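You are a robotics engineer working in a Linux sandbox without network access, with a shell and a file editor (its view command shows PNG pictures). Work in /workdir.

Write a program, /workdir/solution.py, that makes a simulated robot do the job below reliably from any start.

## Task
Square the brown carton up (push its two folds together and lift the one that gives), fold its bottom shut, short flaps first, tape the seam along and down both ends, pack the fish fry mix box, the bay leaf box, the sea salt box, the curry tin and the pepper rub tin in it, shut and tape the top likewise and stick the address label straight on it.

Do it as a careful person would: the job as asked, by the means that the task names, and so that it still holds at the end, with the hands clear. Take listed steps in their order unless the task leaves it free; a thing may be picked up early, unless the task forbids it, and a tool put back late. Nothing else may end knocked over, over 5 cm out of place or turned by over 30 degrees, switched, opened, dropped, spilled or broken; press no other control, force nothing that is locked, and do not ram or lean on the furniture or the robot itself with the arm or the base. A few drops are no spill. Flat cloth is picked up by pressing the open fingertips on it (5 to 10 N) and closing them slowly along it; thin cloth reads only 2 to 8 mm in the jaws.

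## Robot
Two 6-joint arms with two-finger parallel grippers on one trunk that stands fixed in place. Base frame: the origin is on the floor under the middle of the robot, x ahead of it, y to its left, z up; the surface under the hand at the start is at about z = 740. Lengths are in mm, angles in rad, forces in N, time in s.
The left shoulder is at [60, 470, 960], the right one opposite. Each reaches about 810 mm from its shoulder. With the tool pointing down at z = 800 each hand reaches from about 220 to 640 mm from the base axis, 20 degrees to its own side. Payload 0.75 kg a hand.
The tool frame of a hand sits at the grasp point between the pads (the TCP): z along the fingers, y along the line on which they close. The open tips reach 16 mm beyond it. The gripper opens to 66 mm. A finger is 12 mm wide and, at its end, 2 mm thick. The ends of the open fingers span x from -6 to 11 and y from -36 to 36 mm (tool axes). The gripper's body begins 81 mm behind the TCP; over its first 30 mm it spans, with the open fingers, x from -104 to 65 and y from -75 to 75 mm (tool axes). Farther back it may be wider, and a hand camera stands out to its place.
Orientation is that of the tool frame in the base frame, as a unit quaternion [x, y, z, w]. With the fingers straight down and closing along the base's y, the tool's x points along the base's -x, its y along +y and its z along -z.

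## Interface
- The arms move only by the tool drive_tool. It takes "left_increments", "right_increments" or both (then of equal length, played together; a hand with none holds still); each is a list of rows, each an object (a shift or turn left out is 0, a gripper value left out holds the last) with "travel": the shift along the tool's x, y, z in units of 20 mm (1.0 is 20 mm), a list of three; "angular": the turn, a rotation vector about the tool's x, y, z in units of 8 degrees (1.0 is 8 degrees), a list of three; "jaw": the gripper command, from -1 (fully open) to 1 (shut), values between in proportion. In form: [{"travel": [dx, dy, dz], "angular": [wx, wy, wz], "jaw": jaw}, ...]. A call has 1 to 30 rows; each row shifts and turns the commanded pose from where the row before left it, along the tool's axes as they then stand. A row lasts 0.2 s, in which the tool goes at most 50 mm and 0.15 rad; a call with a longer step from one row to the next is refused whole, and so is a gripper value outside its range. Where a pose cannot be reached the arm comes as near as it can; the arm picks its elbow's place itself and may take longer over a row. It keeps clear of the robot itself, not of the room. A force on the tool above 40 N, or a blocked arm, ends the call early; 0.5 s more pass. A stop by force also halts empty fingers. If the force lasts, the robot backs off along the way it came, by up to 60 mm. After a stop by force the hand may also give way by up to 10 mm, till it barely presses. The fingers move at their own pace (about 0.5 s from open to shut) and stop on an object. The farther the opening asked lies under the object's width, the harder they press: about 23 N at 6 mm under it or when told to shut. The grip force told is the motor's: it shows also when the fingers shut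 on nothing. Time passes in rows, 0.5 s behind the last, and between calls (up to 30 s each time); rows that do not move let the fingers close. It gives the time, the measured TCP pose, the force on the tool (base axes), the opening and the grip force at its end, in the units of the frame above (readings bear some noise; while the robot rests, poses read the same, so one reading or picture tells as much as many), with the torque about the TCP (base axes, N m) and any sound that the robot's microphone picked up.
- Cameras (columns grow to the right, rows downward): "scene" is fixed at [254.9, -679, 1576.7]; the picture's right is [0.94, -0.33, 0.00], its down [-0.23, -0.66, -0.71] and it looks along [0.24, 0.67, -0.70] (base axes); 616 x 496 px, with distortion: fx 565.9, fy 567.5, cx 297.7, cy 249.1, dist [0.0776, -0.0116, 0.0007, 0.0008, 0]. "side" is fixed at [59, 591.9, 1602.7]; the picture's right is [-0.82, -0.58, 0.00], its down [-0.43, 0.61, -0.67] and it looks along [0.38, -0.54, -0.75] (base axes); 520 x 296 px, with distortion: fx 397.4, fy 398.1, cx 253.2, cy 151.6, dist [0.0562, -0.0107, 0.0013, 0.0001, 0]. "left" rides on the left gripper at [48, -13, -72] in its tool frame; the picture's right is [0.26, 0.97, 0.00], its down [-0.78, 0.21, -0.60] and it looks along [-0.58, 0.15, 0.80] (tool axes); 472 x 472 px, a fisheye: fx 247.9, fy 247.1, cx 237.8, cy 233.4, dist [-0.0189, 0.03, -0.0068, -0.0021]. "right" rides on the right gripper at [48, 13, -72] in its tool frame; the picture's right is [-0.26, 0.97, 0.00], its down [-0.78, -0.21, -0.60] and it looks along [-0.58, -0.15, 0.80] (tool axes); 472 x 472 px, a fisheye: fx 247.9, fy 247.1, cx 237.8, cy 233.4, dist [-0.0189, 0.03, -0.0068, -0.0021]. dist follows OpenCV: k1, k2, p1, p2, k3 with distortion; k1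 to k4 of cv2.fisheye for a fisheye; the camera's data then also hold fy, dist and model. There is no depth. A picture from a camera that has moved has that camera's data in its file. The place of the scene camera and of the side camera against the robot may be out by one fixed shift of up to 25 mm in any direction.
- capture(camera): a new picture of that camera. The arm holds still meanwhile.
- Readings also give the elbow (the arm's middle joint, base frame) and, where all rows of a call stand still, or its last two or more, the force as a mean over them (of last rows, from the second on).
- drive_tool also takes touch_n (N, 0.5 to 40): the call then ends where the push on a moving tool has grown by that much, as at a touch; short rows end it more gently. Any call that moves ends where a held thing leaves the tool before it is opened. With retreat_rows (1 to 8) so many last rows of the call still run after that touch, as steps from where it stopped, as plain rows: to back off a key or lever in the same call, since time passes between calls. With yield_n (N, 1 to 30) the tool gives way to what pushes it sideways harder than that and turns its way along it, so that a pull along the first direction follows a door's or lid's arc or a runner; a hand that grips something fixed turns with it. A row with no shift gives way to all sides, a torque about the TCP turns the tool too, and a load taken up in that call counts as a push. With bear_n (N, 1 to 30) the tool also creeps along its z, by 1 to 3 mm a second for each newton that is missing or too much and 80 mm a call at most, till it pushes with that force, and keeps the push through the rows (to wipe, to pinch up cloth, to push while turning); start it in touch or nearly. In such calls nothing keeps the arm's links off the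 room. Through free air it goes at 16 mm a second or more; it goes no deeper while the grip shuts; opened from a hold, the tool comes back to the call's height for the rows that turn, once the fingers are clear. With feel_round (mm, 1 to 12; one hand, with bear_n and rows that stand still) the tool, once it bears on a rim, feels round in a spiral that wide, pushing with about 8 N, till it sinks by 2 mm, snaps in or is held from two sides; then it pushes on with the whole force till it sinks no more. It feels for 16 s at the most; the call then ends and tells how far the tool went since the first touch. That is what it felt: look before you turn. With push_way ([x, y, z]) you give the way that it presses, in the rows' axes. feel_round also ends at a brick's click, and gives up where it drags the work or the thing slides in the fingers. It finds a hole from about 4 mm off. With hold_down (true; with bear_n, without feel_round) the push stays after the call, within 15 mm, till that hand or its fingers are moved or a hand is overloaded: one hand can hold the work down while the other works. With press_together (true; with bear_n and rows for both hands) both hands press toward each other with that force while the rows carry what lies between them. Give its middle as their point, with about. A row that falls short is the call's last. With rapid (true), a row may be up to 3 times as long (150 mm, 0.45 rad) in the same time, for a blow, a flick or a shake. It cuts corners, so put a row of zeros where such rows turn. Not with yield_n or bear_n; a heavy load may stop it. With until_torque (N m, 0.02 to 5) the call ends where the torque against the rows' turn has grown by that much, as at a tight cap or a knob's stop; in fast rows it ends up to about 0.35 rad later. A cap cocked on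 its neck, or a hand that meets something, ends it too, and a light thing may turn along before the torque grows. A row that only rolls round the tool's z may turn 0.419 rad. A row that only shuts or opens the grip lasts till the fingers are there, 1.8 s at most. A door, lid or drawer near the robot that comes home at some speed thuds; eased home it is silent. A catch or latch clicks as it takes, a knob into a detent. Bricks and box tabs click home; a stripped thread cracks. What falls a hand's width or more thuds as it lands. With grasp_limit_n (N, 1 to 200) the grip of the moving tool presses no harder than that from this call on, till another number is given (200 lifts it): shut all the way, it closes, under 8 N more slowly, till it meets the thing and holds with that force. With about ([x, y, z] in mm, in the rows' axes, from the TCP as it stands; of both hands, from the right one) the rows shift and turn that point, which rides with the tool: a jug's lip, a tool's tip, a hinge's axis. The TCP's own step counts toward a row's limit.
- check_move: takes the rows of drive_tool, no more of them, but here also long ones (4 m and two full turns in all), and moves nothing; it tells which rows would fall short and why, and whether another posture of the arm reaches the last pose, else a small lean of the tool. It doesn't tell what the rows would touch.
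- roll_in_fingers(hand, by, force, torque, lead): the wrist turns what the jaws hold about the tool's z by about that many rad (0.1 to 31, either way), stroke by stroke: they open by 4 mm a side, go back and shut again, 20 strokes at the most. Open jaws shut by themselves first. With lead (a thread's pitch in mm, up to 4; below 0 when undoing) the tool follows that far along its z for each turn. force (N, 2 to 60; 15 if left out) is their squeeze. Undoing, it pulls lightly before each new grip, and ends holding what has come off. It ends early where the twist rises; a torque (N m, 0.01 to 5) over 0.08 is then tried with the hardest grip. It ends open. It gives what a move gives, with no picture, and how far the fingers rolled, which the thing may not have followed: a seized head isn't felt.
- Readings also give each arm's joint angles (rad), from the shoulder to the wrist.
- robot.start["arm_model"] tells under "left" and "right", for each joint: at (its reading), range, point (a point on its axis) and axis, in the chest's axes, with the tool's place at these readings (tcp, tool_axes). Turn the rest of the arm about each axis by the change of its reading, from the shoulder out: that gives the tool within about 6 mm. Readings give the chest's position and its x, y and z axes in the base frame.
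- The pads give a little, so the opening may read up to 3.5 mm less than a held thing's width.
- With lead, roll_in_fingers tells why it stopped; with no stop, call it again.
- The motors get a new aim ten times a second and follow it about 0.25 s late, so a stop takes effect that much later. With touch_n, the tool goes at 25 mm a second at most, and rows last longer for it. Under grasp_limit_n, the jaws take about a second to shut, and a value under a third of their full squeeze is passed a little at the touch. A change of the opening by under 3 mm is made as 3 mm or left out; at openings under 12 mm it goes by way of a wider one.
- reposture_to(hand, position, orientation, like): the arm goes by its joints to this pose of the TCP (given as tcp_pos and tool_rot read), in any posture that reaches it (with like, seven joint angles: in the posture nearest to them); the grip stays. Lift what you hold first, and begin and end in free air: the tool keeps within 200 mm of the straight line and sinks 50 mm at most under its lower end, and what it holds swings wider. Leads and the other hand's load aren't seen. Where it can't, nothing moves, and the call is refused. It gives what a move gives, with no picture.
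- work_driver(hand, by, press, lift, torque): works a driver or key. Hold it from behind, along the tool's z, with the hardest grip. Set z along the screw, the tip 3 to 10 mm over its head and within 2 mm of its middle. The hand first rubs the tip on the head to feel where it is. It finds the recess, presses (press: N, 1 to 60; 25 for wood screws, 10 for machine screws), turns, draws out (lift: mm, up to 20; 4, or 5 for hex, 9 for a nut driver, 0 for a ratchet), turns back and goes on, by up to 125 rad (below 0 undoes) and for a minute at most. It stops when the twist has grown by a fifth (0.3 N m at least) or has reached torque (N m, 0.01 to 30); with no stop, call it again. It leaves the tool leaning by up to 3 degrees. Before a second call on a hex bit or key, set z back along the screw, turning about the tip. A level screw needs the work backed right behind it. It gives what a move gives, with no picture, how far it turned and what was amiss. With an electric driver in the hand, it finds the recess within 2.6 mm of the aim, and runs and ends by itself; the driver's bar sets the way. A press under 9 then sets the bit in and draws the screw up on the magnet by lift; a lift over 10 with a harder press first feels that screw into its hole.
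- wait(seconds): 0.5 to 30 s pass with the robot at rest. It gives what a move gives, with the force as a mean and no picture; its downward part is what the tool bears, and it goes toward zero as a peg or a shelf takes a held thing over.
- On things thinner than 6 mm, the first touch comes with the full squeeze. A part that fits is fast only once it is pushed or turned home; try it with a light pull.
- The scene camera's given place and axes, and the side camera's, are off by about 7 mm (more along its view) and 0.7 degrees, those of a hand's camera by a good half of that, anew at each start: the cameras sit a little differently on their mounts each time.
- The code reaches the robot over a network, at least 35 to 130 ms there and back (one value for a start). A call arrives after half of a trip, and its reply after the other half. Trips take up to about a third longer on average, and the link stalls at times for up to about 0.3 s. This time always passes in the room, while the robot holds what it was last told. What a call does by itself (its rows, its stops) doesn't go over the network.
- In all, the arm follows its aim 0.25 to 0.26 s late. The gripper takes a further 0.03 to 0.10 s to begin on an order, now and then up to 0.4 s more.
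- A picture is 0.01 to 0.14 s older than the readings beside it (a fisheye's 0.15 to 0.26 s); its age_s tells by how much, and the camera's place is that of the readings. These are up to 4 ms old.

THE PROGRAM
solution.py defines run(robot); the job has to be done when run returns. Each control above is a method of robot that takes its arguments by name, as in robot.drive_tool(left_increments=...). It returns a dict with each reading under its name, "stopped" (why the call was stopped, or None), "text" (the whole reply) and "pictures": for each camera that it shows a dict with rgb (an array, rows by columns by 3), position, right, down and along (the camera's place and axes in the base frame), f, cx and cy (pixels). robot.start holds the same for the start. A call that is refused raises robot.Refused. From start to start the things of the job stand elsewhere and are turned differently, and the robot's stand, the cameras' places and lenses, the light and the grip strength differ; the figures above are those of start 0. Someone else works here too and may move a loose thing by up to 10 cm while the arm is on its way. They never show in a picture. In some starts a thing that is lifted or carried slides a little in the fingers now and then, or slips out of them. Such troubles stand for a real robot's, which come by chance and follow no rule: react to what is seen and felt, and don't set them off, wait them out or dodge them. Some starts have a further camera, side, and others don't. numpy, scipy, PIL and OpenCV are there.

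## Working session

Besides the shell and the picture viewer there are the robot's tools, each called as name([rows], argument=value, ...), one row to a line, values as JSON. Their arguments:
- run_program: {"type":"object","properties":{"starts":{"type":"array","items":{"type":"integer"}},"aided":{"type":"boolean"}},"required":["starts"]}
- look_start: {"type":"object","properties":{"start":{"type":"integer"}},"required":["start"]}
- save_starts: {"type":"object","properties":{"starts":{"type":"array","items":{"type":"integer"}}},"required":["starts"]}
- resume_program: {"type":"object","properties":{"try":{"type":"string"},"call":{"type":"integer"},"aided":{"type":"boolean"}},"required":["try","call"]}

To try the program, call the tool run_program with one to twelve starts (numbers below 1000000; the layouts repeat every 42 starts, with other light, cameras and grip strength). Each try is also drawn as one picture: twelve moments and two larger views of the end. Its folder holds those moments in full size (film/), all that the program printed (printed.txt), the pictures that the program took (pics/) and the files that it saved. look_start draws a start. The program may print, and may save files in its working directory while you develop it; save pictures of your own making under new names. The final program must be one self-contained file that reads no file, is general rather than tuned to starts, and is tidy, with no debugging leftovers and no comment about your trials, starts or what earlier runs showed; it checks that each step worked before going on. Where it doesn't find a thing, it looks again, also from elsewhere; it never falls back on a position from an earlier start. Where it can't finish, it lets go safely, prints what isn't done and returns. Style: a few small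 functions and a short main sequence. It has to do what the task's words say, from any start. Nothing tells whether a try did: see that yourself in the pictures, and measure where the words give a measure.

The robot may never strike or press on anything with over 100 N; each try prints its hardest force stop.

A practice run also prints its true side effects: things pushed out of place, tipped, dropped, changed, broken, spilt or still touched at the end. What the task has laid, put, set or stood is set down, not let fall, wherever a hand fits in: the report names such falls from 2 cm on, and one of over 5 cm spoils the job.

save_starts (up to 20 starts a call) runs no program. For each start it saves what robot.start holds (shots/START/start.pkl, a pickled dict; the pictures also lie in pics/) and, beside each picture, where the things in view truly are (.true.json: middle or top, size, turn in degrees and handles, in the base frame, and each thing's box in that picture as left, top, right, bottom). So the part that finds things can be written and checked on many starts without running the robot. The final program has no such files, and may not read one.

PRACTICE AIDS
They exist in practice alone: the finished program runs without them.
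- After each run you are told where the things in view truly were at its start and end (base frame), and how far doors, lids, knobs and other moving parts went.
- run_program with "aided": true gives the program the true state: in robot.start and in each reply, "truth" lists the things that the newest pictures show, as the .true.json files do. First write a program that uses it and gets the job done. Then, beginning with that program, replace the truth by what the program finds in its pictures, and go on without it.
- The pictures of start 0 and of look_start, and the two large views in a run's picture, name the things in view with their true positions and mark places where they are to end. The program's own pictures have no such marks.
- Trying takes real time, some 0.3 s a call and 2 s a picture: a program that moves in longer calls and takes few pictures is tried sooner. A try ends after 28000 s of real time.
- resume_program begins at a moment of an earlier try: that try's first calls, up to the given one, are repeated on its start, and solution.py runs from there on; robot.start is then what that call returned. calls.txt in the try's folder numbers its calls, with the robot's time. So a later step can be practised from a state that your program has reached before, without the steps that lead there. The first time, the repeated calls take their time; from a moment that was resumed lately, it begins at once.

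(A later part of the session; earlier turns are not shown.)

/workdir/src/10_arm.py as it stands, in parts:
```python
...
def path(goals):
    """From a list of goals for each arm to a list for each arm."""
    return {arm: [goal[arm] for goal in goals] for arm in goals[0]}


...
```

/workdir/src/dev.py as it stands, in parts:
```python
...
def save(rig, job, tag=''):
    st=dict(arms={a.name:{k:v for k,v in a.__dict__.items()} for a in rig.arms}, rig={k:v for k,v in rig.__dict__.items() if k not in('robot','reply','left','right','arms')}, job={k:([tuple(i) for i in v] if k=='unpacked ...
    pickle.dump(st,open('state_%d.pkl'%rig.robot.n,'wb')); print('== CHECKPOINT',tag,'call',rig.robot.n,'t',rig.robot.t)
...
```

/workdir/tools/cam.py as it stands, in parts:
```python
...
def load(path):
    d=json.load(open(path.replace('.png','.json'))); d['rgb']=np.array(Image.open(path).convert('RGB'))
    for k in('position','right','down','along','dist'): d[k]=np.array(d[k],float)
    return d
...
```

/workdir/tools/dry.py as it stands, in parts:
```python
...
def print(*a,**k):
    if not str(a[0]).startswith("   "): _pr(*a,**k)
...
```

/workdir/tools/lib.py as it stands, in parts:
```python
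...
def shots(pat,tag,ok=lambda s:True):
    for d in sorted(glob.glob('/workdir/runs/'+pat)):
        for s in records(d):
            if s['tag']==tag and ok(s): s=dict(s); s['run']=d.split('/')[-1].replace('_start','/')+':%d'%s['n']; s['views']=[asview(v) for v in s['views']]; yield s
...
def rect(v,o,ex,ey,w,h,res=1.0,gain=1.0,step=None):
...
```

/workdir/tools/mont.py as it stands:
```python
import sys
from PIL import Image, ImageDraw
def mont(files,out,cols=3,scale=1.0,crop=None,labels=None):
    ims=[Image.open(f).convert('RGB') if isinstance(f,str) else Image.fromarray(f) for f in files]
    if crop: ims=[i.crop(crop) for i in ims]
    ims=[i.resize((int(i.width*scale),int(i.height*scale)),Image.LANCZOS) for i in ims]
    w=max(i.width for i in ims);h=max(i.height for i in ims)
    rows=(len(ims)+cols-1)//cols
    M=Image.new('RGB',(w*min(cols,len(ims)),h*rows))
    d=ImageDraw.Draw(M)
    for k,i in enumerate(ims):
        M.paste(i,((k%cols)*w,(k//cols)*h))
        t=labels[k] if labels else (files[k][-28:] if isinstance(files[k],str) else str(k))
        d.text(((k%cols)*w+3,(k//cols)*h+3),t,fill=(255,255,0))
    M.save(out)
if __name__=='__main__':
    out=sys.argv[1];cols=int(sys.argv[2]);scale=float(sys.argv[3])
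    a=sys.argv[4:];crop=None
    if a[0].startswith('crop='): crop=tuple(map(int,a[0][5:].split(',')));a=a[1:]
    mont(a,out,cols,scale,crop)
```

View /tmp/v.png

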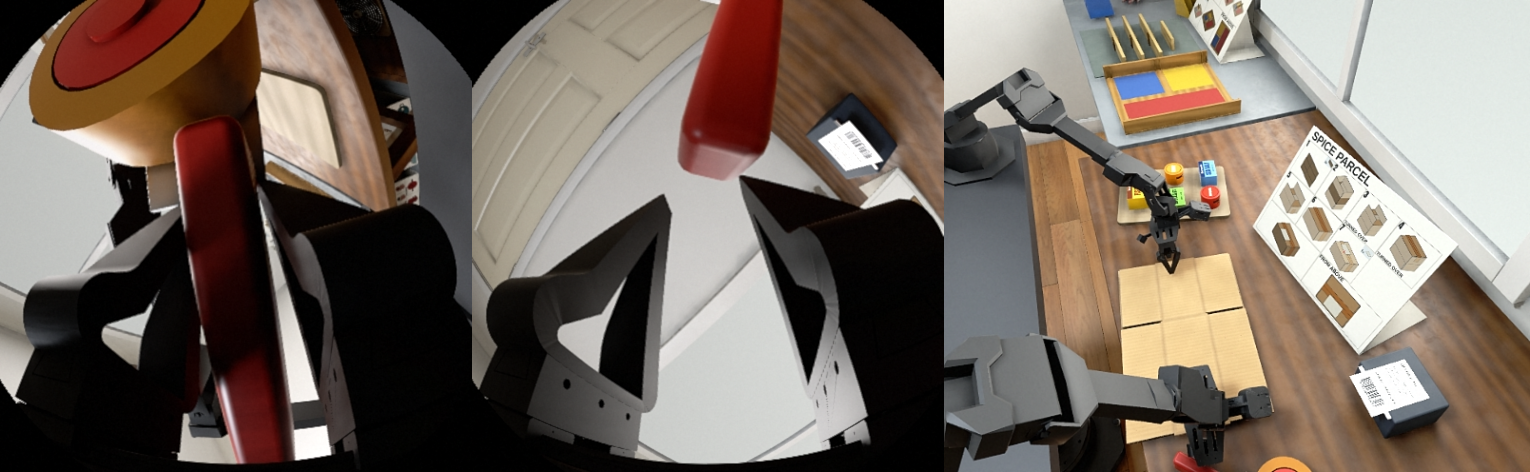

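```bash
cd /workdir && cat tools/calls.py | head -40; python3 tools/calls.py 102_start77 628 656 | cut -c1-260
```

```text
import pickle,sys,numpy as np
np.set_printoptions(precision=0,suppress=True,linewidth=200)
d=sys.argv[1]; a,b=int(sys.argv[2]),int(sys.argv[3])
for n,name,r in pickle.load(open(f'/workdir/runs/{d}/log.pkl','rb')):
    if a<=n<=b and name!='capture':
        T={t['name']:t for t in r.get('truth',[])}; c=T.get('brown carton',{}); ab=lambda n:''.join(w[0] for w in n.split()[2:]).upper()
        f=lambda k:' '.join('%.0f'%v for v in np.atleast_1d(r[k]))
        print(n,'%.0f'%r['time_s'],'L',f('left_tcp_pos'),'F',f('left_contact_force'),'| R',f('right_tcp_pos'),'F',f('right_contact_force'),'|',c.get('centre',''),c.get('yaw',''),c.get('tilt',''),' '.join('%s=%.0f'%(ab(n),v['now']) for n,v in sorted(T.items()) if 'now' in v and n.startswith('brown') and abs(v['now'])>=1 and ab(n) not in('BW','RW')),r.get('heard') or '')
628 986 L 411 -28 853 F -4 6 18 | R 398 -92 1054 F 5 2 4 | [458.0, -31.0, 792.0] -42.0 90 BTF=90 FBF=90 FTF=90 LBF=90 LTF=90 LW=90 RTF=90 rip
629 988 L 411 -28 853 F -3 7 18 | R 381 -78 1054 F 4 3 5 | [458.0, -31.0, 792.0] -42.0 90 BTF=90 FBF=90 FTF=90 LBF=90 LTF=90 LW=90 RTF=90 rip
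630 989 L 411 -28 853 F -5 6 18 | R 365 -66 1054 F 3 -0 4 | [458.0, -31.0, 792.0] -42.0 90 BTF=90 FBF=90 FTF=90 LBF=90 LTF=90 LW=90 RTF=90 rip
631 990 L 411 -28 853 F -5 6 17 | R 347 -53 1054 F 1 -4 4 | [458.0, -31.0, 792.0] -42.0 90 BTF=90 FBF=90 FTF=90 LBF=90 LTF=90 LW=90 RTF=90 
632 991 L 411 -28 853 F -4 6 17 | R 347 -52 1054 F -1 -3 6 | [458.0, -31.0, 792.0] -42.0 90 BTF=90 FBF=90 FTF=90 LBF=90 LTF=90 LW=90 RTF=90 
633 992 L 411 -28 853 F -4 5 18 | R 347 -51 1053 F -1 -4 10 | [458.0, -31.0, 792.0] -42.0 90 BTF=90 FBF=90 FTF=90 LBF=90 LTF=90 LW=90 RTF=90 
634 993 L 411 -28 853 F -6 8 18 | R 332 -40 1053 F -2 -7 1 | [458.0, -31.0, 792.0] -42.0 90 BTF=90 FBF=90 FTF=90 LBF=90 LTF=90 LW=90 RTF=90 
635 994 L 411 -28 853 F -4 6 18 | R 332 -38 1053 F -2 -3 7 | [458.0, -31.0, 792.0] -42.0 90 BTF=90 FBF=90 FTF=90 LBF=90 LTF=90 LW=90 RTF=90 
636 995 L 411 -28 853 F -3 6 18 | R 331 -37 1053 F -2 -3 11 | [458.0, -31.0, 792.0] -42.0 90 BTF=90 FBF=90 FTF=90 LBF=90 LTF=90 LW=90 RTF=90 
637 996 L 411 -28 853 F -5 6 18 | R 330 -37 1059 F 2 1 -10 | [458.0, -31.0, 792.0] -42.0 90 BTF=90 FBF=90 FTF=90 LBF=90 LTF=90 LW=90 RTF=90 
638 1000 L 411 -28 853 F -5 6 17 | R 165 99 989 F 2 -12 -4 | [458.0, -31.0, 792.0] -42.0 90 BTF=90 FBF=90 FTF=90 LBF=90 LTF=90 LW=90 RTF=90 
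639 1002 L 411 -28 853 F -4 7 17 | R 165 100 974 F -0 1 -1 | [458.0, -31.0, 792.0] -42.0 90 BTF=90 FBF=90 FTF=90 LBF=90 LTF=90 LW=90 RTF=90 
641 1003 L 411 -28 853 F -4 6 18 | R 171 91 964 F -6 15 -6 | [458.0, -32.0, 792.0] -42.0 90 BTF=90 FBF=90 FTF=90 LBF=90 LTF=90 LW=90 RTF=90 snap, rip
642 1004 L 411 -28 853 F -5 7 17 | R 166 94 971 F 2 -12 -3 | [458.0, -32.0, 792.0] -42.0 90 BTF=90 FBF=90 FTF=90 LBF=90 LTF=90 LW=90 RTF=90 
643 1006 L 411 -28 853 F -4 6 17 | R 165 96 946 F -1 0 -0 | [458.0, -32.0, 792.0] -42.0 90 BTF=90 FBF=90 FTF=90 LBF=90 LTF=90 LW=90 RTF=90 
645 1007 L 411 -28 853 F -4 4 17 | R 172 89 937 F -6 11 -3 | [458.0, -32.0, 792.0] -42.0 90 BTF=90 FBF=90 FTF=90 LBF=90 LTF=90 LW=90 RTF=90 rip
646 1009 L 411 -28 853 F -4 5 17 | R 172 93 938 F 2 -12 -3 | [458.0, -32.0, 792.0] -42.0 90 BTF=90 FBF=90 FTF=90 LBF=90 LTF=90 LW=90 RTF=90 
647 1010 L 411 -28 853 F -5 6 16 | R 162 98 949 F -3 14 -7 | [458.0, -32.0, 792.0] -42.0 90 BTF=90 FBF=90 FTF=90 LBF=90 LTF=90 LW=90 RTF=90 
648 1014 L 411 -29 853 F -4 5 17 | R 498 -187 1180 F -9 -5 -10 | [458.0, -32.0, 792.0] -42.0 90 BTF=90 FBF=90 FTF=90 LBF=90 LTF=90 LW=90 RTF=90 snap
649 1015 L 407 -18 928 F 0 -1 -4 | R 497 -186 1181 F -9 -3 -10 | [455.0, -27.0, 792.0] -41.0 90 BTF=90 FBF=90 FTF=90 LBF=90 LTF=90 LW=90 RTF=90 
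650 1018 L 407 -18 929 F 1 -1 -5 | R 480 -516 1039 F 0 1 4 | [455.0, -27.0, 792.0] -41.0 90 BTF=90 FBF=90 FTF=90 LBF=90 LTF=90 LW=90 RTF=90 thud
652 1020 L 408 -18 930 F 1 -0 -0 | R 480 -516 1031 F -0 1 1 | [455.0, -27.0, 792.0] -41.0 90 BTF=90 FBF=90 FTF=90 LBF=90 LTF=90 LW=90 RTF=90 thud
654 1022 L 408 -18 930 F 2 -0 0 | R 480 -516 1031 F -0 -0 0 | [455.0, -27.0, 792.0] -41.0 90 BTF=90 FBF=90 FTF=90 LBF=90 LTF=90 LW=90 RTF=90 
655 1025 L 411 7 1053 F -2 2 -5 | R 480 -516 1032 F -0 2 2 | [455.0, -27.0, 792.0] -41.0 90 BTF=90 FBF=90 FTF=90 LBF=90 LTF=90 LW=90 RTF=90 
656 1026 L 411 7 1054 F -1 2 -5 | R 480 -516 1032 F -1 1 0 | [455.0, -27.0, 792.0] -41.0 90 BTF=90 FBF=90 FTF=90 LBF=90 LTF=90 LW=90 RTF=90 
```

```bash
cd /workdir && cat src/dev.py && ls runs/102_start77 runs/102_start77/film
```

```text
# ---- DEV HARNESS
import pickle, base64, time, traceback
np.set_printoptions(precision=1, suppress=True, linewidth=200)
class Tap:
    def __init__(s, robot, n0=0, offset=np.zeros(3)):
        s.offset=offset; s.r=robot; s.n=n0; s.start=robot.start; s.Refused=robot.Refused; s.truth={}; s.t=robot.start.get('time_s'); s.keep(robot.start); s.log=[]
    def keep(s, rep):
        s.now={t['name']:{k:(np.round(np.add(v,s.offset),1).tolist() if k in('centre','pivot','handles','top') and len(v) else v) for k,v in t.items()} for t in rep.get('truth',[])}
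        s.truth.update(s.now); s.t=rep.get('time_s',s.t)
    def __getattr__(s, name):
        def f(**kw):
            rep=getattr(s.r,name)(**kw); s.n+=1; s.keep(rep)
            s.log.append((s.n,name,{k:v for k,v in rep.items() if k not in('pictures','text')}))
            if rep.get('stopped') and 'as was asked' not in rep['stopped']: print('  [%d] STOPPED'%s.n, rep['stopped'][:75])
            extra=[l for l in rep.get('text','').split('\n') if l and not l.startswith(('time_s','left_','right_','chest','taken','left joints','right joints','stopped','stops so far')+(() if globals().get('HEAR') else ('heard: rip',)))]
            if extra: print('  [%d]'%s.n, ' | '.join(extra)[:260])
            return rep
        return f
def save(rig, job, tag=''):
    st=dict(arms={a.name:{k:v for k,v in a.__dict__.items()} for a in rig.arms}, rig={k:v for k,v in rig.__dict__.items() if k not in('robot','reply','left','right','arms')}, job={k:([tuple(i) for i in v] if k=='unpacked' else {tuple(i):T for i,T in v.items()} if k=='places' else v) for k,v in job.__dict__.items()}, truth=rig.robot.truth, offset=rig.robot.offset)
    pickle.dump(st,open('state_%d.pkl'%rig.robot.n,'wb')); print('== CHECKPOINT',tag,'call',rig.robot.n,'t',rig.robot.t)
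def Bag(): return SimpleNamespace(gun_places=[], unpacked=list(ITEMS), places={})
_play=Rig.play; SLACK={}
def _p(s,aims,*a,**k):
    import sys
    f=sys._getframe(1)
    while f.f_code.co_name in('move','swing','settle','grip','lift','go'): f=f.f_back
    for arm,way in aims.items():
        key=f.f_code.co_name+arm.name[0].upper(); v=(round(float(min(arm.slack(T) for T in way)),2),s.robot.n); SLACK[key]=min(v,SLACK.get(key,v))
    return _play(s,aims,*a,**k)
Rig.play=_p
def boot(robot):
    if STATE is None: return Rig(Tap(robot)), (Job() if 'Job' in globals() else Bag())
    st=pickle.loads(base64.b64decode(STATE)); tap=Tap(robot,CALL0,st['offset']); tap.truth={**st['truth'],**tap.truth}
    rig=object.__new__(Rig); rig.robot=tap; rig.reply=robot.start; rig.sounds=[]
    for n in('left','right'):
        a=object.__new__(Arm); a.shut=False; a.__dict__.update(st['arms'][n]); setattr(rig,n,a)
    rig.arms=(rig.left,rig.right); rig.__dict__.update(st['rig']); job=Job() if 'Job' in globals() else Bag(); job.__dict__.update(st['job'])
    job.unpacked=[Item(*i) for i in job.unpacked]; job.places={Item(*i):T for i,T in job.places.items()}
    return rig, job
def true_place(rig,name):
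    t=rig.robot.truth[name]; return placed(*t['centre'][:2],t['yaw']*DEG)
def tell(rig,tag=''):
    T=rig.robot.now; c=T.get('brown carton',{})
    ab=lambda n:''.join(w[0] for w in n.split()[2:]).upper()
    print('[%d] %s'%(rig.robot.n,tag),'C',c.get('centre'),c.get('yaw'),c.get('tilt'),' '.join('%s=%d'%(ab(n),t['now']) for n,t in sorted(T.items()) if 'now' in t and n.startswith('brown') and abs(t['now'])>=1),
          '| L',rig.left.pose[:3,3].round().astype(int),rig.left.force.round().astype(int),round(rig.left.opening),'R',rig.right.pose[:3,3].round().astype(int),rig.right.force.round().astype(int),round(rig.right.opening))
def snap(rig,*cams):
    return [rig.robot.capture(camera=c) for c in (cams or ('scene',))]
def run(robot):
    import contextlib
    with open('out.txt','w',1) as f, contextlib.redirect_stdout(f):
        rig,job=boot(robot); RIG.append(rig)
        try: experiment(rig,job)
        except Exception: flaps(rig,'FAILED'); print('\n'.join(l for l in traceback.format_exc().split('\n')[3:] if not l.startswith('    ')).replace('File "','').replace('solution.py",','')[-600:])
        save(rig,job,'end'); import resource; print('   rss',resource.getrusage(0).ru_maxrss//1000,'cpu',round(time.process_time())); print('min slack',{k:v for k,v in SLACK.items() if v[0]<0.15})
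    pickle.dump(rig.robot.log,open('log.pkl','wb'))
def flaps(rig,t=''):
    T=rig.robot.now; c=T.get('brown carton',{})
    ab=lambda n:''.join(w[0] for w in n.split()[2:]).upper()
    print(rig.robot.n,t,'C',c.get('centre'),c.get('yaw'),c.get('tilt'),' '.join('%s=%.0f'%(ab(n),v['now']) for n,v in sorted(T.items()) if 'now' in v and n.startswith('brown') and abs(v['now'])>=1 and ab(n) not in('BW','RW')))
def track(rig,box,fn,goals,t='',**kw):
    w=path(goals); print('    slack',[round(float(min(a.slack(T) for T in w[a])),2) for a in w],end=' ')
    rig.move(w,**kw); flaps(rig,t)
def true_box(rig,guess):
    T=rig.robot.now; up='bottom' if guess[2,3]>830 else 'top'; P={}; A=[]; c=[]
    for w in('front','back','left','right'):
        t=T.get('brown carton %s %s flap'%(w,up))
        if t:
            p=np.array(t['pivot'],float); P[w]=p; long=w in('front','back'); a=unit(np.array(t['axis'])*(1,1,0)); n=np.cross(Z,a); n*=np.sign(n@(p-guess[:3,3]))
            c.append(p-n*(87 if long else 122))
            a=a if long else n
            A+=[a*np.sign(a@guess[:3,0])]*(100 if long else 1)
    if not A: print('   no flap in truth',list(T)); return guess
    m=np.mean(c,0)
    for u,v in(('left','right'),('front','back')):
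        if u in P and v in P: m=(P[u]+P[v])/2
    a=np.mean(A,0); return placed(m[0],m[1],np.arctan2(a[1],a[0]),guess[2,3])
def true_hold(rig,H):
    """tool pose in the gun frame, from truth"""
    g=rig.robot.now.get('red tape gun'); R=rig.right
    if not g: print('   no gun in truth'); return H
    Ge=R.pose@inv(H); c=apply(inv(Ge),g['centre']); h=apply(inv(Ge),g['handles'][0])
    a,b=unit([94.2,16.6,0]),unit(c-h); Q=rot(unit(np.cross(a,b)+1e-9)*np.arccos(np.clip(a@b,-1,1)))
    return inv(pose(c-Q@(29*Z),Q))@H
def keep(rig,tag,views,**more):
    with open('shots.pkls','ab') as f: pickle.dump(dict(tag=tag,n=rig.robot.n,views=[{k:x for k,x in v.__dict__.items() if k not in('tones','colours')} for v in views],truth=dict(rig.robot.now),**more),f)
_look0=Rig.look
def _l(s,arm):
    v=_look0(s,arm); v.opening=arm.opening; return v
Rig.look=_l
_sight=sight_item
def sight_item(views,item,around):
    QUAL.clear(); T=_sight(views,item,around); rig=RIG[0]; t=rig.robot.truth.get(item.name); keep(rig,'sight',views,item=tuple(item),others={tuple(k):v for k,v in around.items()},found=T,true=t)
    if t and (T is None or np.linalg.norm(T[:2,3]-t['centre'][:2])>15): print('! sight',rig.robot.n,item.name,T is not None and fmt(T),t['centre'],QUAL)
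    return T
def fmt(T): return '(%.0f %.0f %.0f)'%(T[0,3],T[1,3],yaw_of(T)/DEG)
_cal=calibrate
def calibrate(rig,flat):
    F=_cal(rig,flat); t=rig.robot.truth.get('brown carton')
    if t: rig.robot.offset=np.r_[apply(F,(-85,0,0))[:2]-t['centre'][:2],0]; print('offset',rig.robot.offset,'yaw',round(yaw_of(F)/DEG-t['yaw'],1),'first guess off',(flat-F)[:2,3])
    return F
def true_item(rig,i):
    t=rig.robot.truth[i.name]; return placed(*t['centre'][:2],t['yaw']*DEG,t['centre'][2]-i.size[2]/2)
def packed(rig,box):
    print('   packed',[(i.name[:4],apply(inv(box),t['centre']).round().astype(int).tolist(),round(wrap(t['yaw']*DEG-yaw_of(box),np.pi)/DEG),t['tilt']) for i in ITEMS for t in[rig.robot.now.get(i.name)] if t and abs(apply(inv(box),t['centre'])[:2]).max()<125])
RIG=[]; QUAL=[]
_match=match
def match(*a,**k):
    r=_match(*a,**k); QUAL.append(round(float(r[1]),2)); return r
_lying=lying
def lying(views,shape,guess,*a):
    rig=RIG[0]; QUAL.clear(); T=_lying(views,shape,guess,*a); name=shape.name[4:]; t=rig.robot.now.get({'tape gun':'red tape gun'}.get(name,name)); B=None
    if name=='box' and rig.robot.now: B=true_box(rig,guess)
    elif t: B=placed(*t['centre'][:2],t['yaw']*DEG)
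    keep(rig,name,views,guess=guess,found=T,true=B)
    text='%s %s->%s q%s'%(name,fmt(guess),T is not None and fmt(T),QUAL)+(' err %s'%np.r_[(T-B)[:2,3],wrap(yaw_of(T)-yaw_of(B),np.pi)/DEG*(name[-3:]!='tin')].round().astype(int) if T is not None and B is not None else '')
    if name=='box':
        flaps(rig,text)
        if T is not None and guess[2,3]<830 and abs(yaw_of(T)/DEG-106)<12: packed(rig,T)
    else: print(rig.robot.n,text)
    return T
_held=held
def held(rig,arm,shape,hold,spread):
    _look=Rig.look; got=[]
    def look(s,c): got.append(_look(s,c)); return got[-1]
    Rig.look=look; QUAL.clear(); H=_held(rig,arm,shape,hold,spread); Rig.look=_look; keep(rig,'held '+shape.name[4:],got,guess=hold,found=H,tool=arm.pose)
    d=hold@inv(H); p=ROLLER if shape is GUN else 20*Z
    if shape is not GUN or np.abs(apply(d,p)-p).max()>6: print(rig.robot.n,'held',shape.name[4:],'moved',(apply(d,p)-p).round().astype(int),(rotvec(d)/DEG).round().astype(int),QUAL)
    return H
def steps(rig,job,first,last):
    for k,(name,step) in list(enumerate(STEPS))[first:last+1]:
        if not attempt(rig,job,name,step): raise Failed(name)
        save(rig,job,'%d %s'%(k,name))
_back=Rig.back_off
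def _b(s):
    import sys
    tb=traceback.extract_tb(sys.exc_info()[2]); flaps(s,'! in '+'>'.join(f.name for f in tb[1:] if f.name not in('_p','play','move'))); snap(s); _back(s)
Rig.back_off=_b
_still=check_still
def check_still(rig,shape,place,arms):
    _look=Rig.look; got=[]
    def look(s,c): got.append(_look(s,c)); return got[-1]
    Rig.look=look
    try: _still(rig,shape,place,arms)
    finally: Rig.look=_look; keep(rig,'still '+shape.name[4:],got,guess=place)
def trace_taping():
    _go=Taping.go
    def go(s,*p,**k):
        n=s.rig.sounds.count('rip'); _go(s,*p,**k); rig=s.rig; Ht=true_hold(rig,s.hold); G=inv(s.box)@s.arm.pose@inv(Ht); q=p[-1]; c=rig.robot.now.get('brown carton',{})
        print(rig.robot.n,np.round(q[:3]).astype(int),'F%d'%(np.abs(q[3]).max() if len(q)>3 else 0),'true',apply(G,ROLLER).round().astype(int),'rot',(rotvec(s.hold@inv(Ht))/DEG).round().astype(int)[1:],'sl %.1f'%s.arm.slack(s.goal(*q)),'RIP' if s.rig.sounds.count('rip')>n else '')
    Taping.go=go
runs/102_start77:
calls.txt
film
film.png
log.pkl
out.txt
pics
printed.txt
shots.pkls
solution.py
state_172.pkl
state_182.pkl
state_203.pkl
state_323.pkl
state_350.pkl
state_404.pkl
state_435.pkl
state_466.pkl
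state_494.pkl
state_522.pkl
state_532.pkl
state_552.pkl
state_713.pkl
state_91.pkl

runs/102_start77/film:
00_0s.png
01_45s.png
02_95s.png
03_153s.png
04_201s.png
05_319s.png
06_445s.png
07_681s.png
08_796s.png
09_931s.png
10_1061s.png
11_1104s.png
```

```bash
cd /workdir && python3 - <<'E'
import pickle,numpy as np
for n,name,r in pickle.load(open('runs/102_start77/log.pkl','rb')):
    if 636<=n<=658:
        T={t['name']:t for t in r.get('truth',[])}; g=T.get('red tape gun',{})
        print(n,name,round(r['time_s'],1),r['right_opening'],r['right_grip_force'],r['stopped'],r.get('heard'),g.get('centre'),g.get('yaw'),g.get('tilt'), np.round(r['right_joint angles'],2))
E
grep -n "" runs/102_start77/out.txt | sed -n '/^[0-9]*:== CHECKPOINT 12/,$p' | head -40 | cut -c1-220; tail -20 runs/102_start77/printed.txt | cut -c1-400
```

```text
636 drive_tool 994.6 21.9 31.2 None None [347.0, -61.0, 997.0] -161.0 89 [ 1.06  0.01  0.    1.87 -0.36  0.33  0.42]
637 drive_tool 996.4 21.9 30.8 None None [345.0, -61.0, 1003.0] -158.0 88 [ 1.06  0.01  0.    1.84 -0.34  0.38  0.41]
638 drive_tool 1000.3 21.9 30.8 None None [214.0, 50.0, 974.0] -38.0 91 [ 1.71  0.64  0.    1.29 -1.28  1.24  0.78]
639 drive_tool 1001.5 21.9 30.9 None None [215.0, 52.0, 958.0] -37.0 91 [ 1.71  0.66  0.    1.3  -1.31  1.23  0.82]
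136:== CHECKPOINT 12 folding the long top flaps call 552 t 869.9
137:555 tape gun (477 -522 -47)->(474 -536 -44) q[0.8, 0.78, 0.82] err [-1 -2 -2]
138:558 tape gun (474 -536 -44)->(474 -537 -44) q[0.82, 0.83, 0.79] err [-1 -2 -2]
139:562 box (370 -34 106)->(370 -34 106) q[0.59, 0.59, 0.57] err [2 2 0] C [451.1, -11.3, 792.0] -73.0 90 BTF=50 FTF=46 LBF=90 LTF=87 LW=90 RTF=87
140:   packed [('bay ', [64, -41, -30], -3, 0), ('fish', [-46, 35, -25], 0, 0), ('sea ', [60, 36, -27], 1, 0), ('curr', [-13, -46, -27], 89, 4), ('pepp', [-74, -42, -25], -69, 0)]
141:   still the box 0.27 0.27 8
142:573 box (392 -115 143)->(395 -110 139) q[0.55, 0.57, 0.56] err [ 2  2 -2] C [448.1, -44.3, 792.0] -39.0 90 BTF=49 FTF=46 LBF=90 LTF=87 LW=90 RTF=87
143:577 box (395 -110 139)->(395 -110 140) q[0.61, 0.61, 0.61] err [ 1  1 -1] C [448.1, -44.3, 792.0] -39.0 90 BTF=49 FTF=46 LBF=90 LTF=87 LW=90 RTF=87
144:   still the box 0.57 0.55 5
145:587 box (395 -110 140)->(398 -107 139) q[0.79, 0.82, 0.82] err [ 3  3 -1] C [450.1, -42.3, 792.0] -39.0 90 BBF=90 BTF=90 FBF=90 FTF=90 LBF=90 LTF=90 LW=90
146:   flaps (90, 90, 90, 90) 0.53
147:590 tape gun (474 -537 -44)->(471 -536 -43) q[1.06, 1.02, 1.05]
148:594 tape gun (471 -536 -43)->(469 -539 -43) q[1.05, 1.02, 0.97] err [-6 -4 -1]
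149:603 held tape gun moved [-1  0 17] [ 0 -6 -1] [0.61]
150:  [641] heard: snap, rip
151:   silent 2
152:  [648] heard: snap
153:  [650] heard: thud
154:  [652] STOPPED stopped in row 1 (right hand): the held thing left the tool; the commanded 
155:  [652] heard: thud
156:Trouble in taping the top: stopped in row 1 (right hand): the held thing left the tool; the commanded pose is now the measured one
157:652 ! in tape>lay_gun C [451.1, -34.3, 792.0] -41.0 90 BTF=90 FBF=90 FTF=90 LBF=90 LTF=90 LW=90 RTF=90
158:660 tape gun (474 -537 -44)->False q[0.07, 0.07, 0.31]
159:663 tape gun (474 -537 -44)->False q[0.07, 0.08, 0.34]
160:666 tape gun (474 -537 -44)->False q[0.08, 0.1, 0.33]
161:Trouble in taping the top: the tape gun is not found
162:666 ! in tape>place_gun>find C [451.1, -34.3, 792.0] -41.0 90 BTF=90 FBF=90 FTF=90 LBF=90 LTF=90 LW=90 RTF=90
163:674 tape gun (474 -537 -44)->False q[0.07, 0.07, 0.23]
164:677 tape gun (474 -537 -44)->False q[0.07, 0.07, 0.35]
165:680 tape gun (474 -537 -44)->False q[0.06, 0.09, 0.26]
166:Trouble in taping the top: the tape gun is not found
167:680 ! in tape>place_gun>find C [451.1, -34.3, 792.0] -41.0 90 BTF=90 FBF=90 FTF=90 LBF=90 LTF=90 LW=90 RTF=90
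168:688 tape gun (474 -537 -44)->False q[0.07, 0.07, 0.28]
169:691 tape gun (474 -537 -44)->False q[0.07, 0.08, 0.32]
170:694 tape gun (474 -537 -44)->False q[0.07, 0.1, 0.34]
171:Trouble in taping the top: the tape gun is not found
172:694 ! in tape>place_gun>find C [451.1, -34.3, 792.0] -41.0 90 BTF=90 FBF=90 FTF=90 LBF=90 LTF=90 LW=90 RTF=90
173:702 tape gun (474 -537 -44)->False q[0.07, 0.07, 0.34]
174:705 tape gun (474 -537 -44)->False q[0.07, 0.07, 0.35]
175:708 tape gun (474 -537 -44)->False q[0.07, 0.09, 0.32]Traceback (most recent call last):
  File "<stdin>", line 5, in <module>
KeyError: 'time_s'
```

```bash
cd /workdir && cat > tools/grip.py <<'E'
import pickle,sys,numpy as np
d=sys.argv[1]; a,b=int(sys.argv[2]),int(sys.argv[3]); name=sys.argv[4] if len(sys.argv)>4 else 'red tape gun'; h=sys.argv[5] if len(sys.argv)>5 else 'right'
for n,nm,r in pickle.load(open(f'/workdir/runs/{d}/log.pkl','rb')):
    if a<=n<=b:
        T={t['name']:t for t in r.get('truth',[])}; g=T.get(name,{})
        print(n,nm[:7],r.get('time_s'),r.get(h+'_opening'),r.get(h+'_grip_force'),(r.get('stopped') or '')[:50],r.get('heard') or '',g.get('centre'),g.get('yaw'),g.get('tilt'))
E
python3 tools/grip.py 102_start77 644 658; grep -n "Slip\|slip\|drop\|fell\|side effect" runs/102_start77/printed.txt | head; sed -n 645,656p runs/102_start77/calls.txt | cut -c1-200
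```

```text
644 capture None None None   [214.0, 47.0, 931.0] -39.0 91
645 drive_t 1007.3 22.3 30.8  rip [221.0, 40.0, 924.0] -40.0 91
646 drive_t 1008.6 22.3 30.3   [220.0, 43.0, 925.0] -41.0 91
647 drive_t 1009.5 22.3 31.1   [208.0, 50.0, 927.0] -41.0 90
648 drive_t 1014.0 21.6 31.6  snap [511.0, -204.0, 1118.0] 25.0 93
649 drive_t 1015.4 21.6 30.8   [511.0, -203.0, 1118.0] 30.0 93
650 drive_t 1018.4 30.8 0.0  thud [461.0, -657.0, 927.0] -52.0 110
651 capture None None None   None None None
652 drive_t 1020.2 0.0 23.4 stopped in row 1 (right hand): the held thing left thud None None None
653 capture None None None   None None None
654 drive_t 1021.6 0.0 24.3   None None None
655 drive_t 1024.8 0.0 24.3   None None None
656 drive_t 1026.0 0.0 24.2   None None None
657 drive_t 1028.2 0.0 24.2   None None None
658 drive_t 1033.3 65.5 0.0   None None None
645 1007.3 s drive_tool
646 1008.6 s drive_tool
647 1009.5 s drive_tool
648 1014.0 s drive_tool
649 1015.4 s drive_tool
650 1018.4 s drive_tool
651 1018.5 s capture
652 1020.2 s drive_tool
653 1020.4 s capture
654 1021.6 s drive_tool
655 1024.8 s drive_tool
656 1026.0 s drive_tool
```

```bash
cd /workdir && cat tools/lib.py | head -50; cat tools/cam.py | head -50; cat src/20_vision.py
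```

```text
import os; os.environ["OMP_NUM_THREADS"]=os.environ["OPENBLAS_NUM_THREADS"]="1"
import glob,json,pickle,sys
from PIL import Image
sys.path.insert(0,'/workdir/tools')
from mont import mont
for _f in sorted(glob.glob('/workdir/src/[0-9]*.py')): exec(compile(open(_f).read(),_f,'exec'))
np.set_printoptions(precision=2,suppress=True,linewidth=200)
class Fake:
    def __init__(s,n=0): s.start=pickle.load(open(f'/workdir/shots/{n}/start.pkl','rb'))
def loadpic(path):
    d=json.load(open(path.replace('.png','.json'))); d['rgb']=np.array(Image.open(path).convert('RGB')); return d
def asview(d):
    T=d.get('given',d['T'])
    class A: read=d['read']; q=d['q']; opening=d['opening']; terms=np.zeros(6); corrected=staticmethod(lambda r,q:r)
    v=View(dict(rgb=d['rgb'],position=T[:3,3],right=T[:3,0],down=T[:3,1],along=T[:3,2],f=d['focal'][0],fy=d['focal'][1],cx=d['centre'][0],cy=d['centre'][1],dist=d['dist']),A)
    v.tool=d['tool']; v.T=d['T']; return v
def records(d):
    if os.path.exists(d+'/shots.pkl'): yield from pickle.load(open(d+'/shots.pkl','rb'))
    elif os.path.exists(d+'/shots.pkls'):
        with open(d+'/shots.pkls','rb') as f:
            while True:
                try: yield pickle.load(f)
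                except (EOFError,pickle.UnpicklingError): return
def shots(pat,tag,ok=lambda s:True):
    for d in sorted(glob.glob('/workdir/runs/'+pat)):
        for s in records(d):
            if s['tag']==tag and ok(s): s=dict(s); s['run']=d.split('/')[-1].replace('_start','/')+':%d'%s['n']; s['views']=[asview(v) for v in s['views']]; yield s
def overlay(v,shape,place,zoom=2,crop=True,mask=True,col=(0,255,255)):
    im=v.rgb.copy()
    if mask: im[v.tones[...,3]<.5]=(im[v.tones[...,3]<.5]*0.6+(60,0,60)).astype(np.uint8)
    im=cv2.resize(im,None,fx=zoom,fy=zoom,interpolation=cv2.INTER_CUBIC); P=np.vstack([shape.probes(v,place,0)[0].mean(0) for _ in range(2)]); px=(v.project(apply(place,P))+.5)*zoom-.5
    for p in px: cv2.circle(im,(int(round(p[0])),int(round(p[1]))),1,col,-1)
    if crop and len(px):
        c=(px.min(0)+px.max(0))/2; h=int(max(np.ptp(px,axis=0).max()/2*1.15,30)); im=cv2.resize(cv2.getRectSubPix(im,(2*h,2*h),tuple(map(float,c))),(360,360),interpolation=cv2.INTER_AREA if h>180 else cv2.INTER_NEAREST)
    return im
def err(T,true,per=2*np.pi): return np.r_[(T-true)[:2,3],wrap(yaw_of(T)-yaw_of(true),per)/DEG].round(1)
def rect(v,o,ex,ey,w,h,res=1.0,gain=1.0,step=None):
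    U,V=np.meshgrid((np.arange(int(w/res))-w/res/2)*res,(np.arange(int(h/res))-h/res/2)*res)
    m=v.project(np.array(o,float)+U[...,None]*np.array(ex,float)+V[...,None]*np.array(ey,float)).astype(np.float32)
    im=cv2.remap(v.rgb,m[...,0],m[...,1],cv2.INTER_CUBIC); im=(255*(im/255.)**(1/gain)).astype(np.uint8)
    if step:
        H,W=im.shape[:2]; o=im.copy()
        for k in range(-60,61):
            x=int(W/2+k*step/res);y=int(H/2+k*step/res); c=(0,255,255) if k%5==0 else (255,255,255)
            cv2.line(o,(x,0),(x,H),c,1);cv2.line(o,(0,y),(W,y),c,1)
        im=cv2.addWeighted(im,.7,o,.3,0)
    return im
def newest(): 
    return sorted(glob.glob('/workdir/runs/*'))[-1]
import numpy as np, json, cv2
from PIL import Image
def load(path):
    d=json.load(open(path.replace('.png','.json'))); d['rgb']=np.array(Image.open(path).convert('RGB'))
    for k in('position','right','down','along','dist'): d[k]=np.array(d[k],float)
    return d
def project(p,P):
    P=np.asarray(P,float); q=(P-p['position'])@np.column_stack([p['right'],p['down'],p['along']])
    x,y,z=q[...,0],q[...,1],q[...,2]; k=p['dist']
    if p['model']=='fisheye':
        r=np.hypot(x,y)+1e-9; t=np.arctan2(r,z); t2=t*t
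        s=t*(1+t2*(k[0]+t2*(k[1]+t2*(k[2]+t2*k[3]))))/r; u,v=x*s,y*s
        u=np.where(t>1.45,1e3,u)
    else:
        z=np.maximum(z,1e-3);x=x/z;y=y/z;r2=x*x+y*y; s=1+r2*(k[0]+r2*(k[1]+r2*k[4]))
        u=x*s+2*k[2]*x*y+k[3]*(r2+2*x*x); v=y*s+k[2]*(r2+2*y*y)+2*k[3]*x*y
        u=np.where(r2>2,1e3,u)
    return np.stack([u*p['f']+p['cx'],v*p['fy']+p['cy']],-1)
def ray(p,uv):
    uv=np.asarray(uv,float).reshape(-1,1,2); K=np.array([[p['f'],0,p['cx']],[0,p['fy'],p['cy']],[0,0,1]])
    n=(cv2.fisheye.undistortPoints(uv,K,p['dist']) if p['model']=='fisheye' else cv2.undistortPoints(uv,K,p['dist'])).reshape(-1,2)
    d=n[:,:1]*p['right']+n[:,1:]*p['down']+p['along']; return d/np.linalg.norm(d,axis=1,keepdims=True)
def hit(p,uv,z):
    d=ray(p,uv); return p['position']+d*((z-p['position'][2])/d[:,2])[:,None]
def rect(p,o,ex,ey,w,h,res=1.0):
    U,V=np.meshgrid((np.arange(int(w/res))-w/res/2)*res,(np.arange(int(h/res))-h/res/2)*res)
    m=project(p,np.array(o,float)+U[...,None]*np.array(ex,float)+V[...,None]*np.array(ey,float)).astype(np.float32)
    return cv2.remap(p['rgb'],m[...,0],m[...,1],cv2.INTER_CUBIC)
def grid(im,res,step=20):
    im=im.copy();h,w=im.shape[:2]
    for k in range(-40,41):
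        x=int(w/2+k*step/res);y=int(h/2+k*step/res)
        o=im.copy()
        c=(0,255,255) if k%5==0 else (255,255,255)
        cv2.line(o,(x,0),(x,h),c,1);cv2.line(o,(0,y),(w,y),c,1)
        im=cv2.addWeighted(im,.7,o,.3,0)
    return im

# ---------------------------------------------------------------- pictures

class View:
    """A picture of a hand's fisheye camera, which is placed by the arm's calibration."""

    def __init__(self, picture, arm):
        self.rgb, self.read, self.q = np.asarray(picture["rgb"]), arm.read, arm.q
        axes = np.column_stack([picture[key] for key in ("right", "down", "along")])
        self.given = self.T = pose(picture["position"], Rotation.from_matrix(axes).as_matrix())
        self.focal = np.float32([picture["f"], picture["fy"]])
        self.centre, self.dist = np.float32([picture["cx"], picture["cy"]]), np.float32(picture["dist"][:4])
        clear = self.inside(np.moveaxis(np.indices(self.rgb.shape[1::-1]), 0, -1)).T & ~self.fingers(arm.opening)
        self.tones, self.colours = np.dstack([np.log(self.smooth() + 0.04), clear]), {}
        self.recalibrate(arm)

    def smooth(self):
        return cv2.GaussianBlur(self.rgb.astype(np.float32) / 255, (0, 0), 0.7)

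    def fingers(self, opening):
        """The pixels that the hand's own fingers hide."""
        finger = np.vstack([np.linspace((x, y, 18), (4 * x - 12, 8 * y + 2, -58), 12) for x in (-4, 12) for y in (-1, 4)])
        hidden = np.zeros(self.rgb.shape[:2], np.uint8)
        for side in 1, -1:
            points = (np.maximum(finger, (-99, -1, -99)) + (0, opening / 2, 0)) * (1, side, 1)
            cv2.fillConvexPoly(hidden, cv2.convexHull(self.project(apply(self.read, points)).astype(np.int32)), 1)
        return cv2.dilate(hidden, np.ones((9, 9))) > 0

    def likeness(self, colour):
        """How much each pixel is of a colour."""
        if colour not in self.colours:
            hue, saturation, value = cv2.split(cv2.cvtColor(self.smooth(), cv2.COLOR_RGB2HSV))
            hue = (hue + 60) % 360 - 60
            margins = (np.minimum(hue - colour[0], colour[1] - hue) / 7, (value - colour[4]) / 0.15,
                       np.minimum(saturation - colour[2], colour[3] - saturation) / 0.14)
            self.colours[colour] = np.clip(np.min(margins, axis=0) + 0.5, 0, 1)
        return self.colours[colour]

    def recalibrate(self, arm):
        self.tool = arm.corrected(self.read, self.q)
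        self.T = self.tool @ inv(self.read) @ self.given @ pose(arm.terms[-6:-3], rot(arm.terms[-3:]))

    def moved(self, T):
        view = copy(self)
        view.T = T
        return view

    def pixels(self, x, y, z):
        """Columns and rows of points in the camera's frame."""
        r = np.sqrt(x * x + y * y) + 1e-6
        t = np.arctan2(r, z)
        k, t2 = self.dist, np.minimum(t, 1.2) ** 2
        scale = np.minimum(t, 1.5) * (1 + t2 * (k[0] + t2 * (k[1] + t2 * (k[2] + t2 * k[3])))) / r
        return x * scale * self.focal[0] + self.centre[0], y * scale * self.focal[1] + self.centre[1]

    def project(self, points):
        return np.stack(self.pixels(*np.moveaxis(apply(inv(self.T), points), -1, 0)), -1)

    def inside(self, pixels):
        ok = ((pixels >= 3) & (pixels < np.array(self.rgb.shape[1::-1]) - 3)).all(-1)
        return ok & (np.linalg.norm(pixels - self.centre, axis=-1) < 252)

    def on_level(self, point, z):
        """Where the line of sight through a point meets a level."""
        ray = point - self.T[:3, 3]
        return point + ray * (z - point[2]) / ray[2]


def sample(image, pixels):
    """Values of an image at pixels given in an array of two or three dimensions."""
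    grid = np.asarray(pixels, np.float32).reshape(len(pixels), -1, 2)
    return cv2.remap(image, grid, None, cv2.INTER_LINEAR).reshape(pixels.shape[:-1] + image.shape[2:])
```

```bash
cd /workdir && python3 - <<'E'
import sys; sys.path.insert(0,'tools')
from lib import *
ims=[]
for pat in ('102_start77','102_start47','101_start45','102_start105'):
    s=next(shots(pat,'tape gun'))
    v=s['views'][0]
    im=rect(v,(500,-550,740),(0,-1,0),(-1,0,0),800,800,2.0,1.3,50)
    print(pat,s['true'][:2,3] if s['true'] is not None else None, v.T[:3,3], s['truth'].get('brown carton',{}).get('centre'))
    ims.append(im)
Image.fromarray(np.hstack(ims)).save('/tmp/v.png')
E
```

```text
102_start77 [ 505.1 -472.3] [ 363.39 -738.23 1020.67] None
102_start47 [ 459.4 -433.4] [ 391.7  -666.8  1019.63] [486.4, -36.4, 742.0]
101_start45 [ 352.2 -503.9] [ 197.35 -695.08 1021.24] [299.2, -50.9, 742.0]
102_start105 [ 341.4 -497.5] [ 277.9  -762.18 1019.74] [370.4, -121.5, 742.0]
```

View /tmp/v.png

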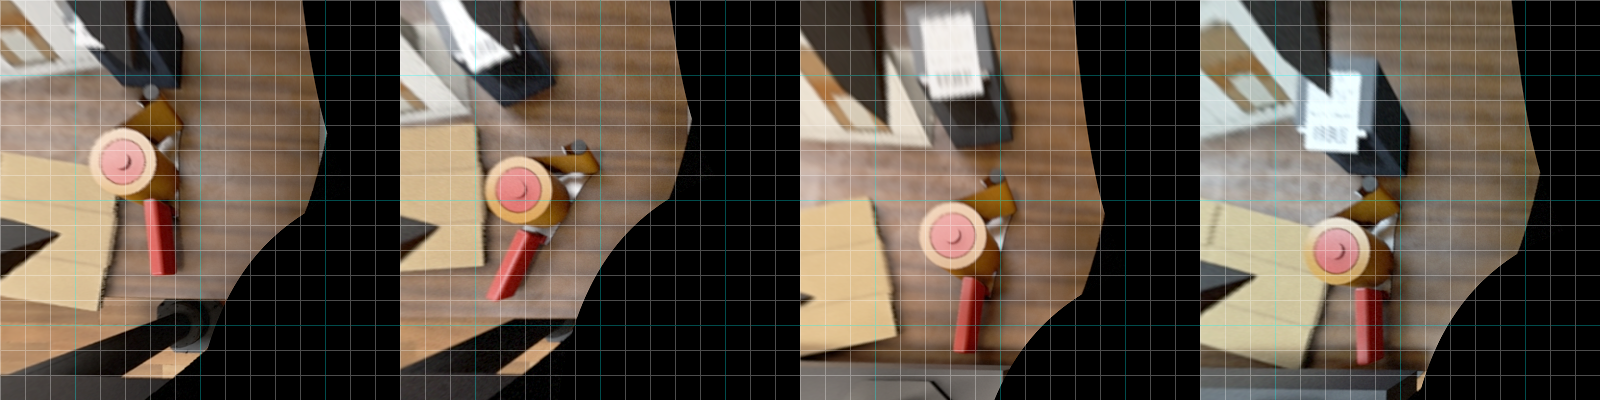

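```bash
cd /workdir && cat tools/tape2.py; python3 tools/tape2.py 102_start112 102_start47 102_start49 102_start66 102_start77 102_start50 102_start60 2>&1 | cut -c1-230
```

```text
# per taping: lateral errors of box and gun at some calls
import sys
exec(open('/workdir/tools/lib.py').read())
dev=open('/workdir/src/dev.py').read(); exec(dev[dev.index('def true_box'):dev.index('def keep(rig')])
class B: pass
for d in sorted(sum([glob.glob('/workdir/runs/'+p+'*') for p in sys.argv[1:]],[])):
    st=pickle.load(open(max(glob.glob(d+'/state_*.pkl'),key=lambda f:int(f.split('_')[-1][:-4])),'rb')); off=st['offset']
    arm=object.__new__(Arm); arm.__dict__.update(st['arms']['right']); S=[{k:v for k,v in s.items() if k!='views'} for s in records(d)]
    rig=B(); rig.robot=B(); rig.right=arm; rows=[]; last=None
    for n,name,r in pickle.load(open(d+'/log.pkl','rb')):
        if name!='drive_tool' or not 17<r['right_opening']<28: continue
        rig.robot.now={t['name']:{k:(np.add(v,off) if k in('centre','pivot','handles','top') and len(v) else v) for k,v in t.items()} for t in r.get('truth',[])}
        arm.update(r); H=[s['found'] for s in S if s['tag']=='held tape gun' and s['n']<=n]; bs=[s for s in S if s['tag']=='box' and s['n']<=n and s['found'] is not None]
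        if not H or not bs or 'red tape gun' not in rig.robot.now or 'brown carton' not in rig.robot.now: continue
        box=bs[-1]['found']; H=H[-1]; bel=apply(inv(box)@arm.pose@inv(H),ROLLER)
        if not (abs(bel[0])<145 and abs(bel[1])<25 and 0<bel[2]<68): continue
        Ht=true_hold(rig,H); Bt=true_box(rig,box); w=apply(arm.pose@inv(Ht),ROLLER); G=apply(inv(Bt),w); g=apply(inv(box),w)
        rows.append((bs[-1]['n'],int(box[2,3]),*bel,g[1]-bel[1],G[1]-g[1],G[1],(yaw_of(Bt)-yaw_of(box))/DEG,'rip' in str(r.get('heard'))))
    rows=np.array(rows)
    for k in np.unique(rows[:,0]) if len(rows) else []:
        R=rows[rows[:,0]==k]; out=''
        for lo,hi in (-150,-120),(-120,-40),(-40,40),(40,116),(116,150):
            m=R[(R[:,2]>lo)&(R[:,2]<=hi)][:6]
            out+=' | %3.0f%3.0f%3.0f =%3.0f'%tuple(m[:,[3,5,6,7]].mean(0)) if len(m) else ' |'+' '*15
        print('%-7s%4d %d'%(d[14:].replace('_start','/'),k,R[0,1]),out,'dyaw %.0f>%.0f'%(R[0,8],R[-1,8]),'rips',int(R[:,9].sum()))
102/112 168 875  |  -2  0  6 =  4 |  13  5  5 = 22 |  -0  4  4 =  8 |   1  4  4 =  9 |  -3  2  3 =  2 dyaw 2>1 rips 16
102/112 531 792  |  -3  0 -2 = -5 |  12  6 -2 = 17 |   2  8  1 = 11 |   2  8  5 = 15 |   3 16  6 = 25 dyaw -0>3 rips 12
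102/112 660 792  |  -1  2 -2 = -1 |   3  3 -2 =  4 |  -0  3  3 =  6 |   0  4  8 = 12 |   2  9  9 = 19 dyaw -0>-2 rips 16
102/47  235 875  |   2 -1  2 =  3 |   3  5  1 =  9 |  -1  5  5 =  9 |   1  5  9 = 14 |  -5 10  9 = 13 dyaw 1>1 rips 14
102/47  572 792  |   1  1  0 =  2 |   1  3 -0 =  5 |  -0  4  5 =  8 |   1  5  8 = 14 |   5  8  9 = 23 dyaw -0>6 rips 10
102/47  698 792  |   8 -3 -0 =  5 |   5  4 -0 =  9 |   0  4  3 =  7 |   0  3  6 =  9 |  -1  7  8 = 14 dyaw 0>-2 rips 15
102/49  167 875  |   1 -5  3 = -1 |   9 -0  2 = 11 |   0  1  5 =  6 |   1  1  6 =  9 |  -3  2  6 =  5 dyaw 2>0 rips 16
102/49  518 792  |   5 -5  3 =  3 |   3  1  3 =  7 |   1  1  7 =  9 |   2  1 11 = 14 |  -5  4 13 = 13 dyaw 1>-3 rips 11
102/49  616 792  |   5 -6  3 =  2 |   3 -2  2 =  3 |   1 -1  4 =  4 |   0 -1  6 =  5 |   4  5  6 = 15 dyaw 1>3 rips 13
102/49  736 792  |   4 -6  4 =  1 |  11 -1  3 = 13 |   4  2  3 = 10 |   0  3  7 = 10 |  -0  5  7 = 12 dyaw 1>-1 rips 16
102/50  273 875  |  -2 -3  3 = -3 |   4 -0  2 =  5 |  -1 -1  4 =  3 |   1  1  5 =  7 |   1  6  3 = 10 dyaw 2>0 rips 16
102/50  613 792  |  -0 -2  0 = -2 |   3  1 -0 =  4 |   0  2  2 =  4 |   1  3  4 =  8 |  -1  6  7 = 12 dyaw 1>-2 rips 16
102/60  209 875  |   1 -5  5 =  1 |   0 -5  4 = -1 |  -0 -3  5 =  2 |   1 -2  6 =  4 |   3  4  3 =  9 dyaw 2>1 rips 16
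102/60  553 792  |   1 -6  2 = -2 |   2 -1  2 =  3 |   6  1  2 =  9 |   1  2  5 =  8 |   1  4  5 = 10 dyaw 1>-1 rips 15
102/66  172 875  |   4 -4  1 =  1 |   2  2  0 =  4 |  -0  3  1 =  4 |   1  5  3 =  9 |  -2  6  3 =  7 dyaw 1>-0 rips 16
102/66  543 792  |   7 -3 -2 =  2 |   1  5 -3 =  3 |   3  8  0 = 10 |  -0 10  4 = 14 |  -1 10  7 = 15 dyaw 0>-1 rips 11
102/66  647 792  |   5 -4 -3 = -2 |   3  2 -3 =  2 |   4  3 -2 =  5 |   1  6  1 =  7 |  -2  8  2 =  8 dyaw 0>-1 rips 16
102/77  235 875  |   2 -4  2 =  0 |   1 -3  1 = -1 |  -1 -0  4 =  3 |   1  1  6 =  8 |   3  6  5 = 14 dyaw 2>9 rips 16
102/77  587 792  |   5 -1 -1 =  3 |   2  2 -2 =  2 |   1  4 -0 =  5 |   2  7  3 = 12 |   2  8  4 = 13 dyaw 1>-1 rips 14
```

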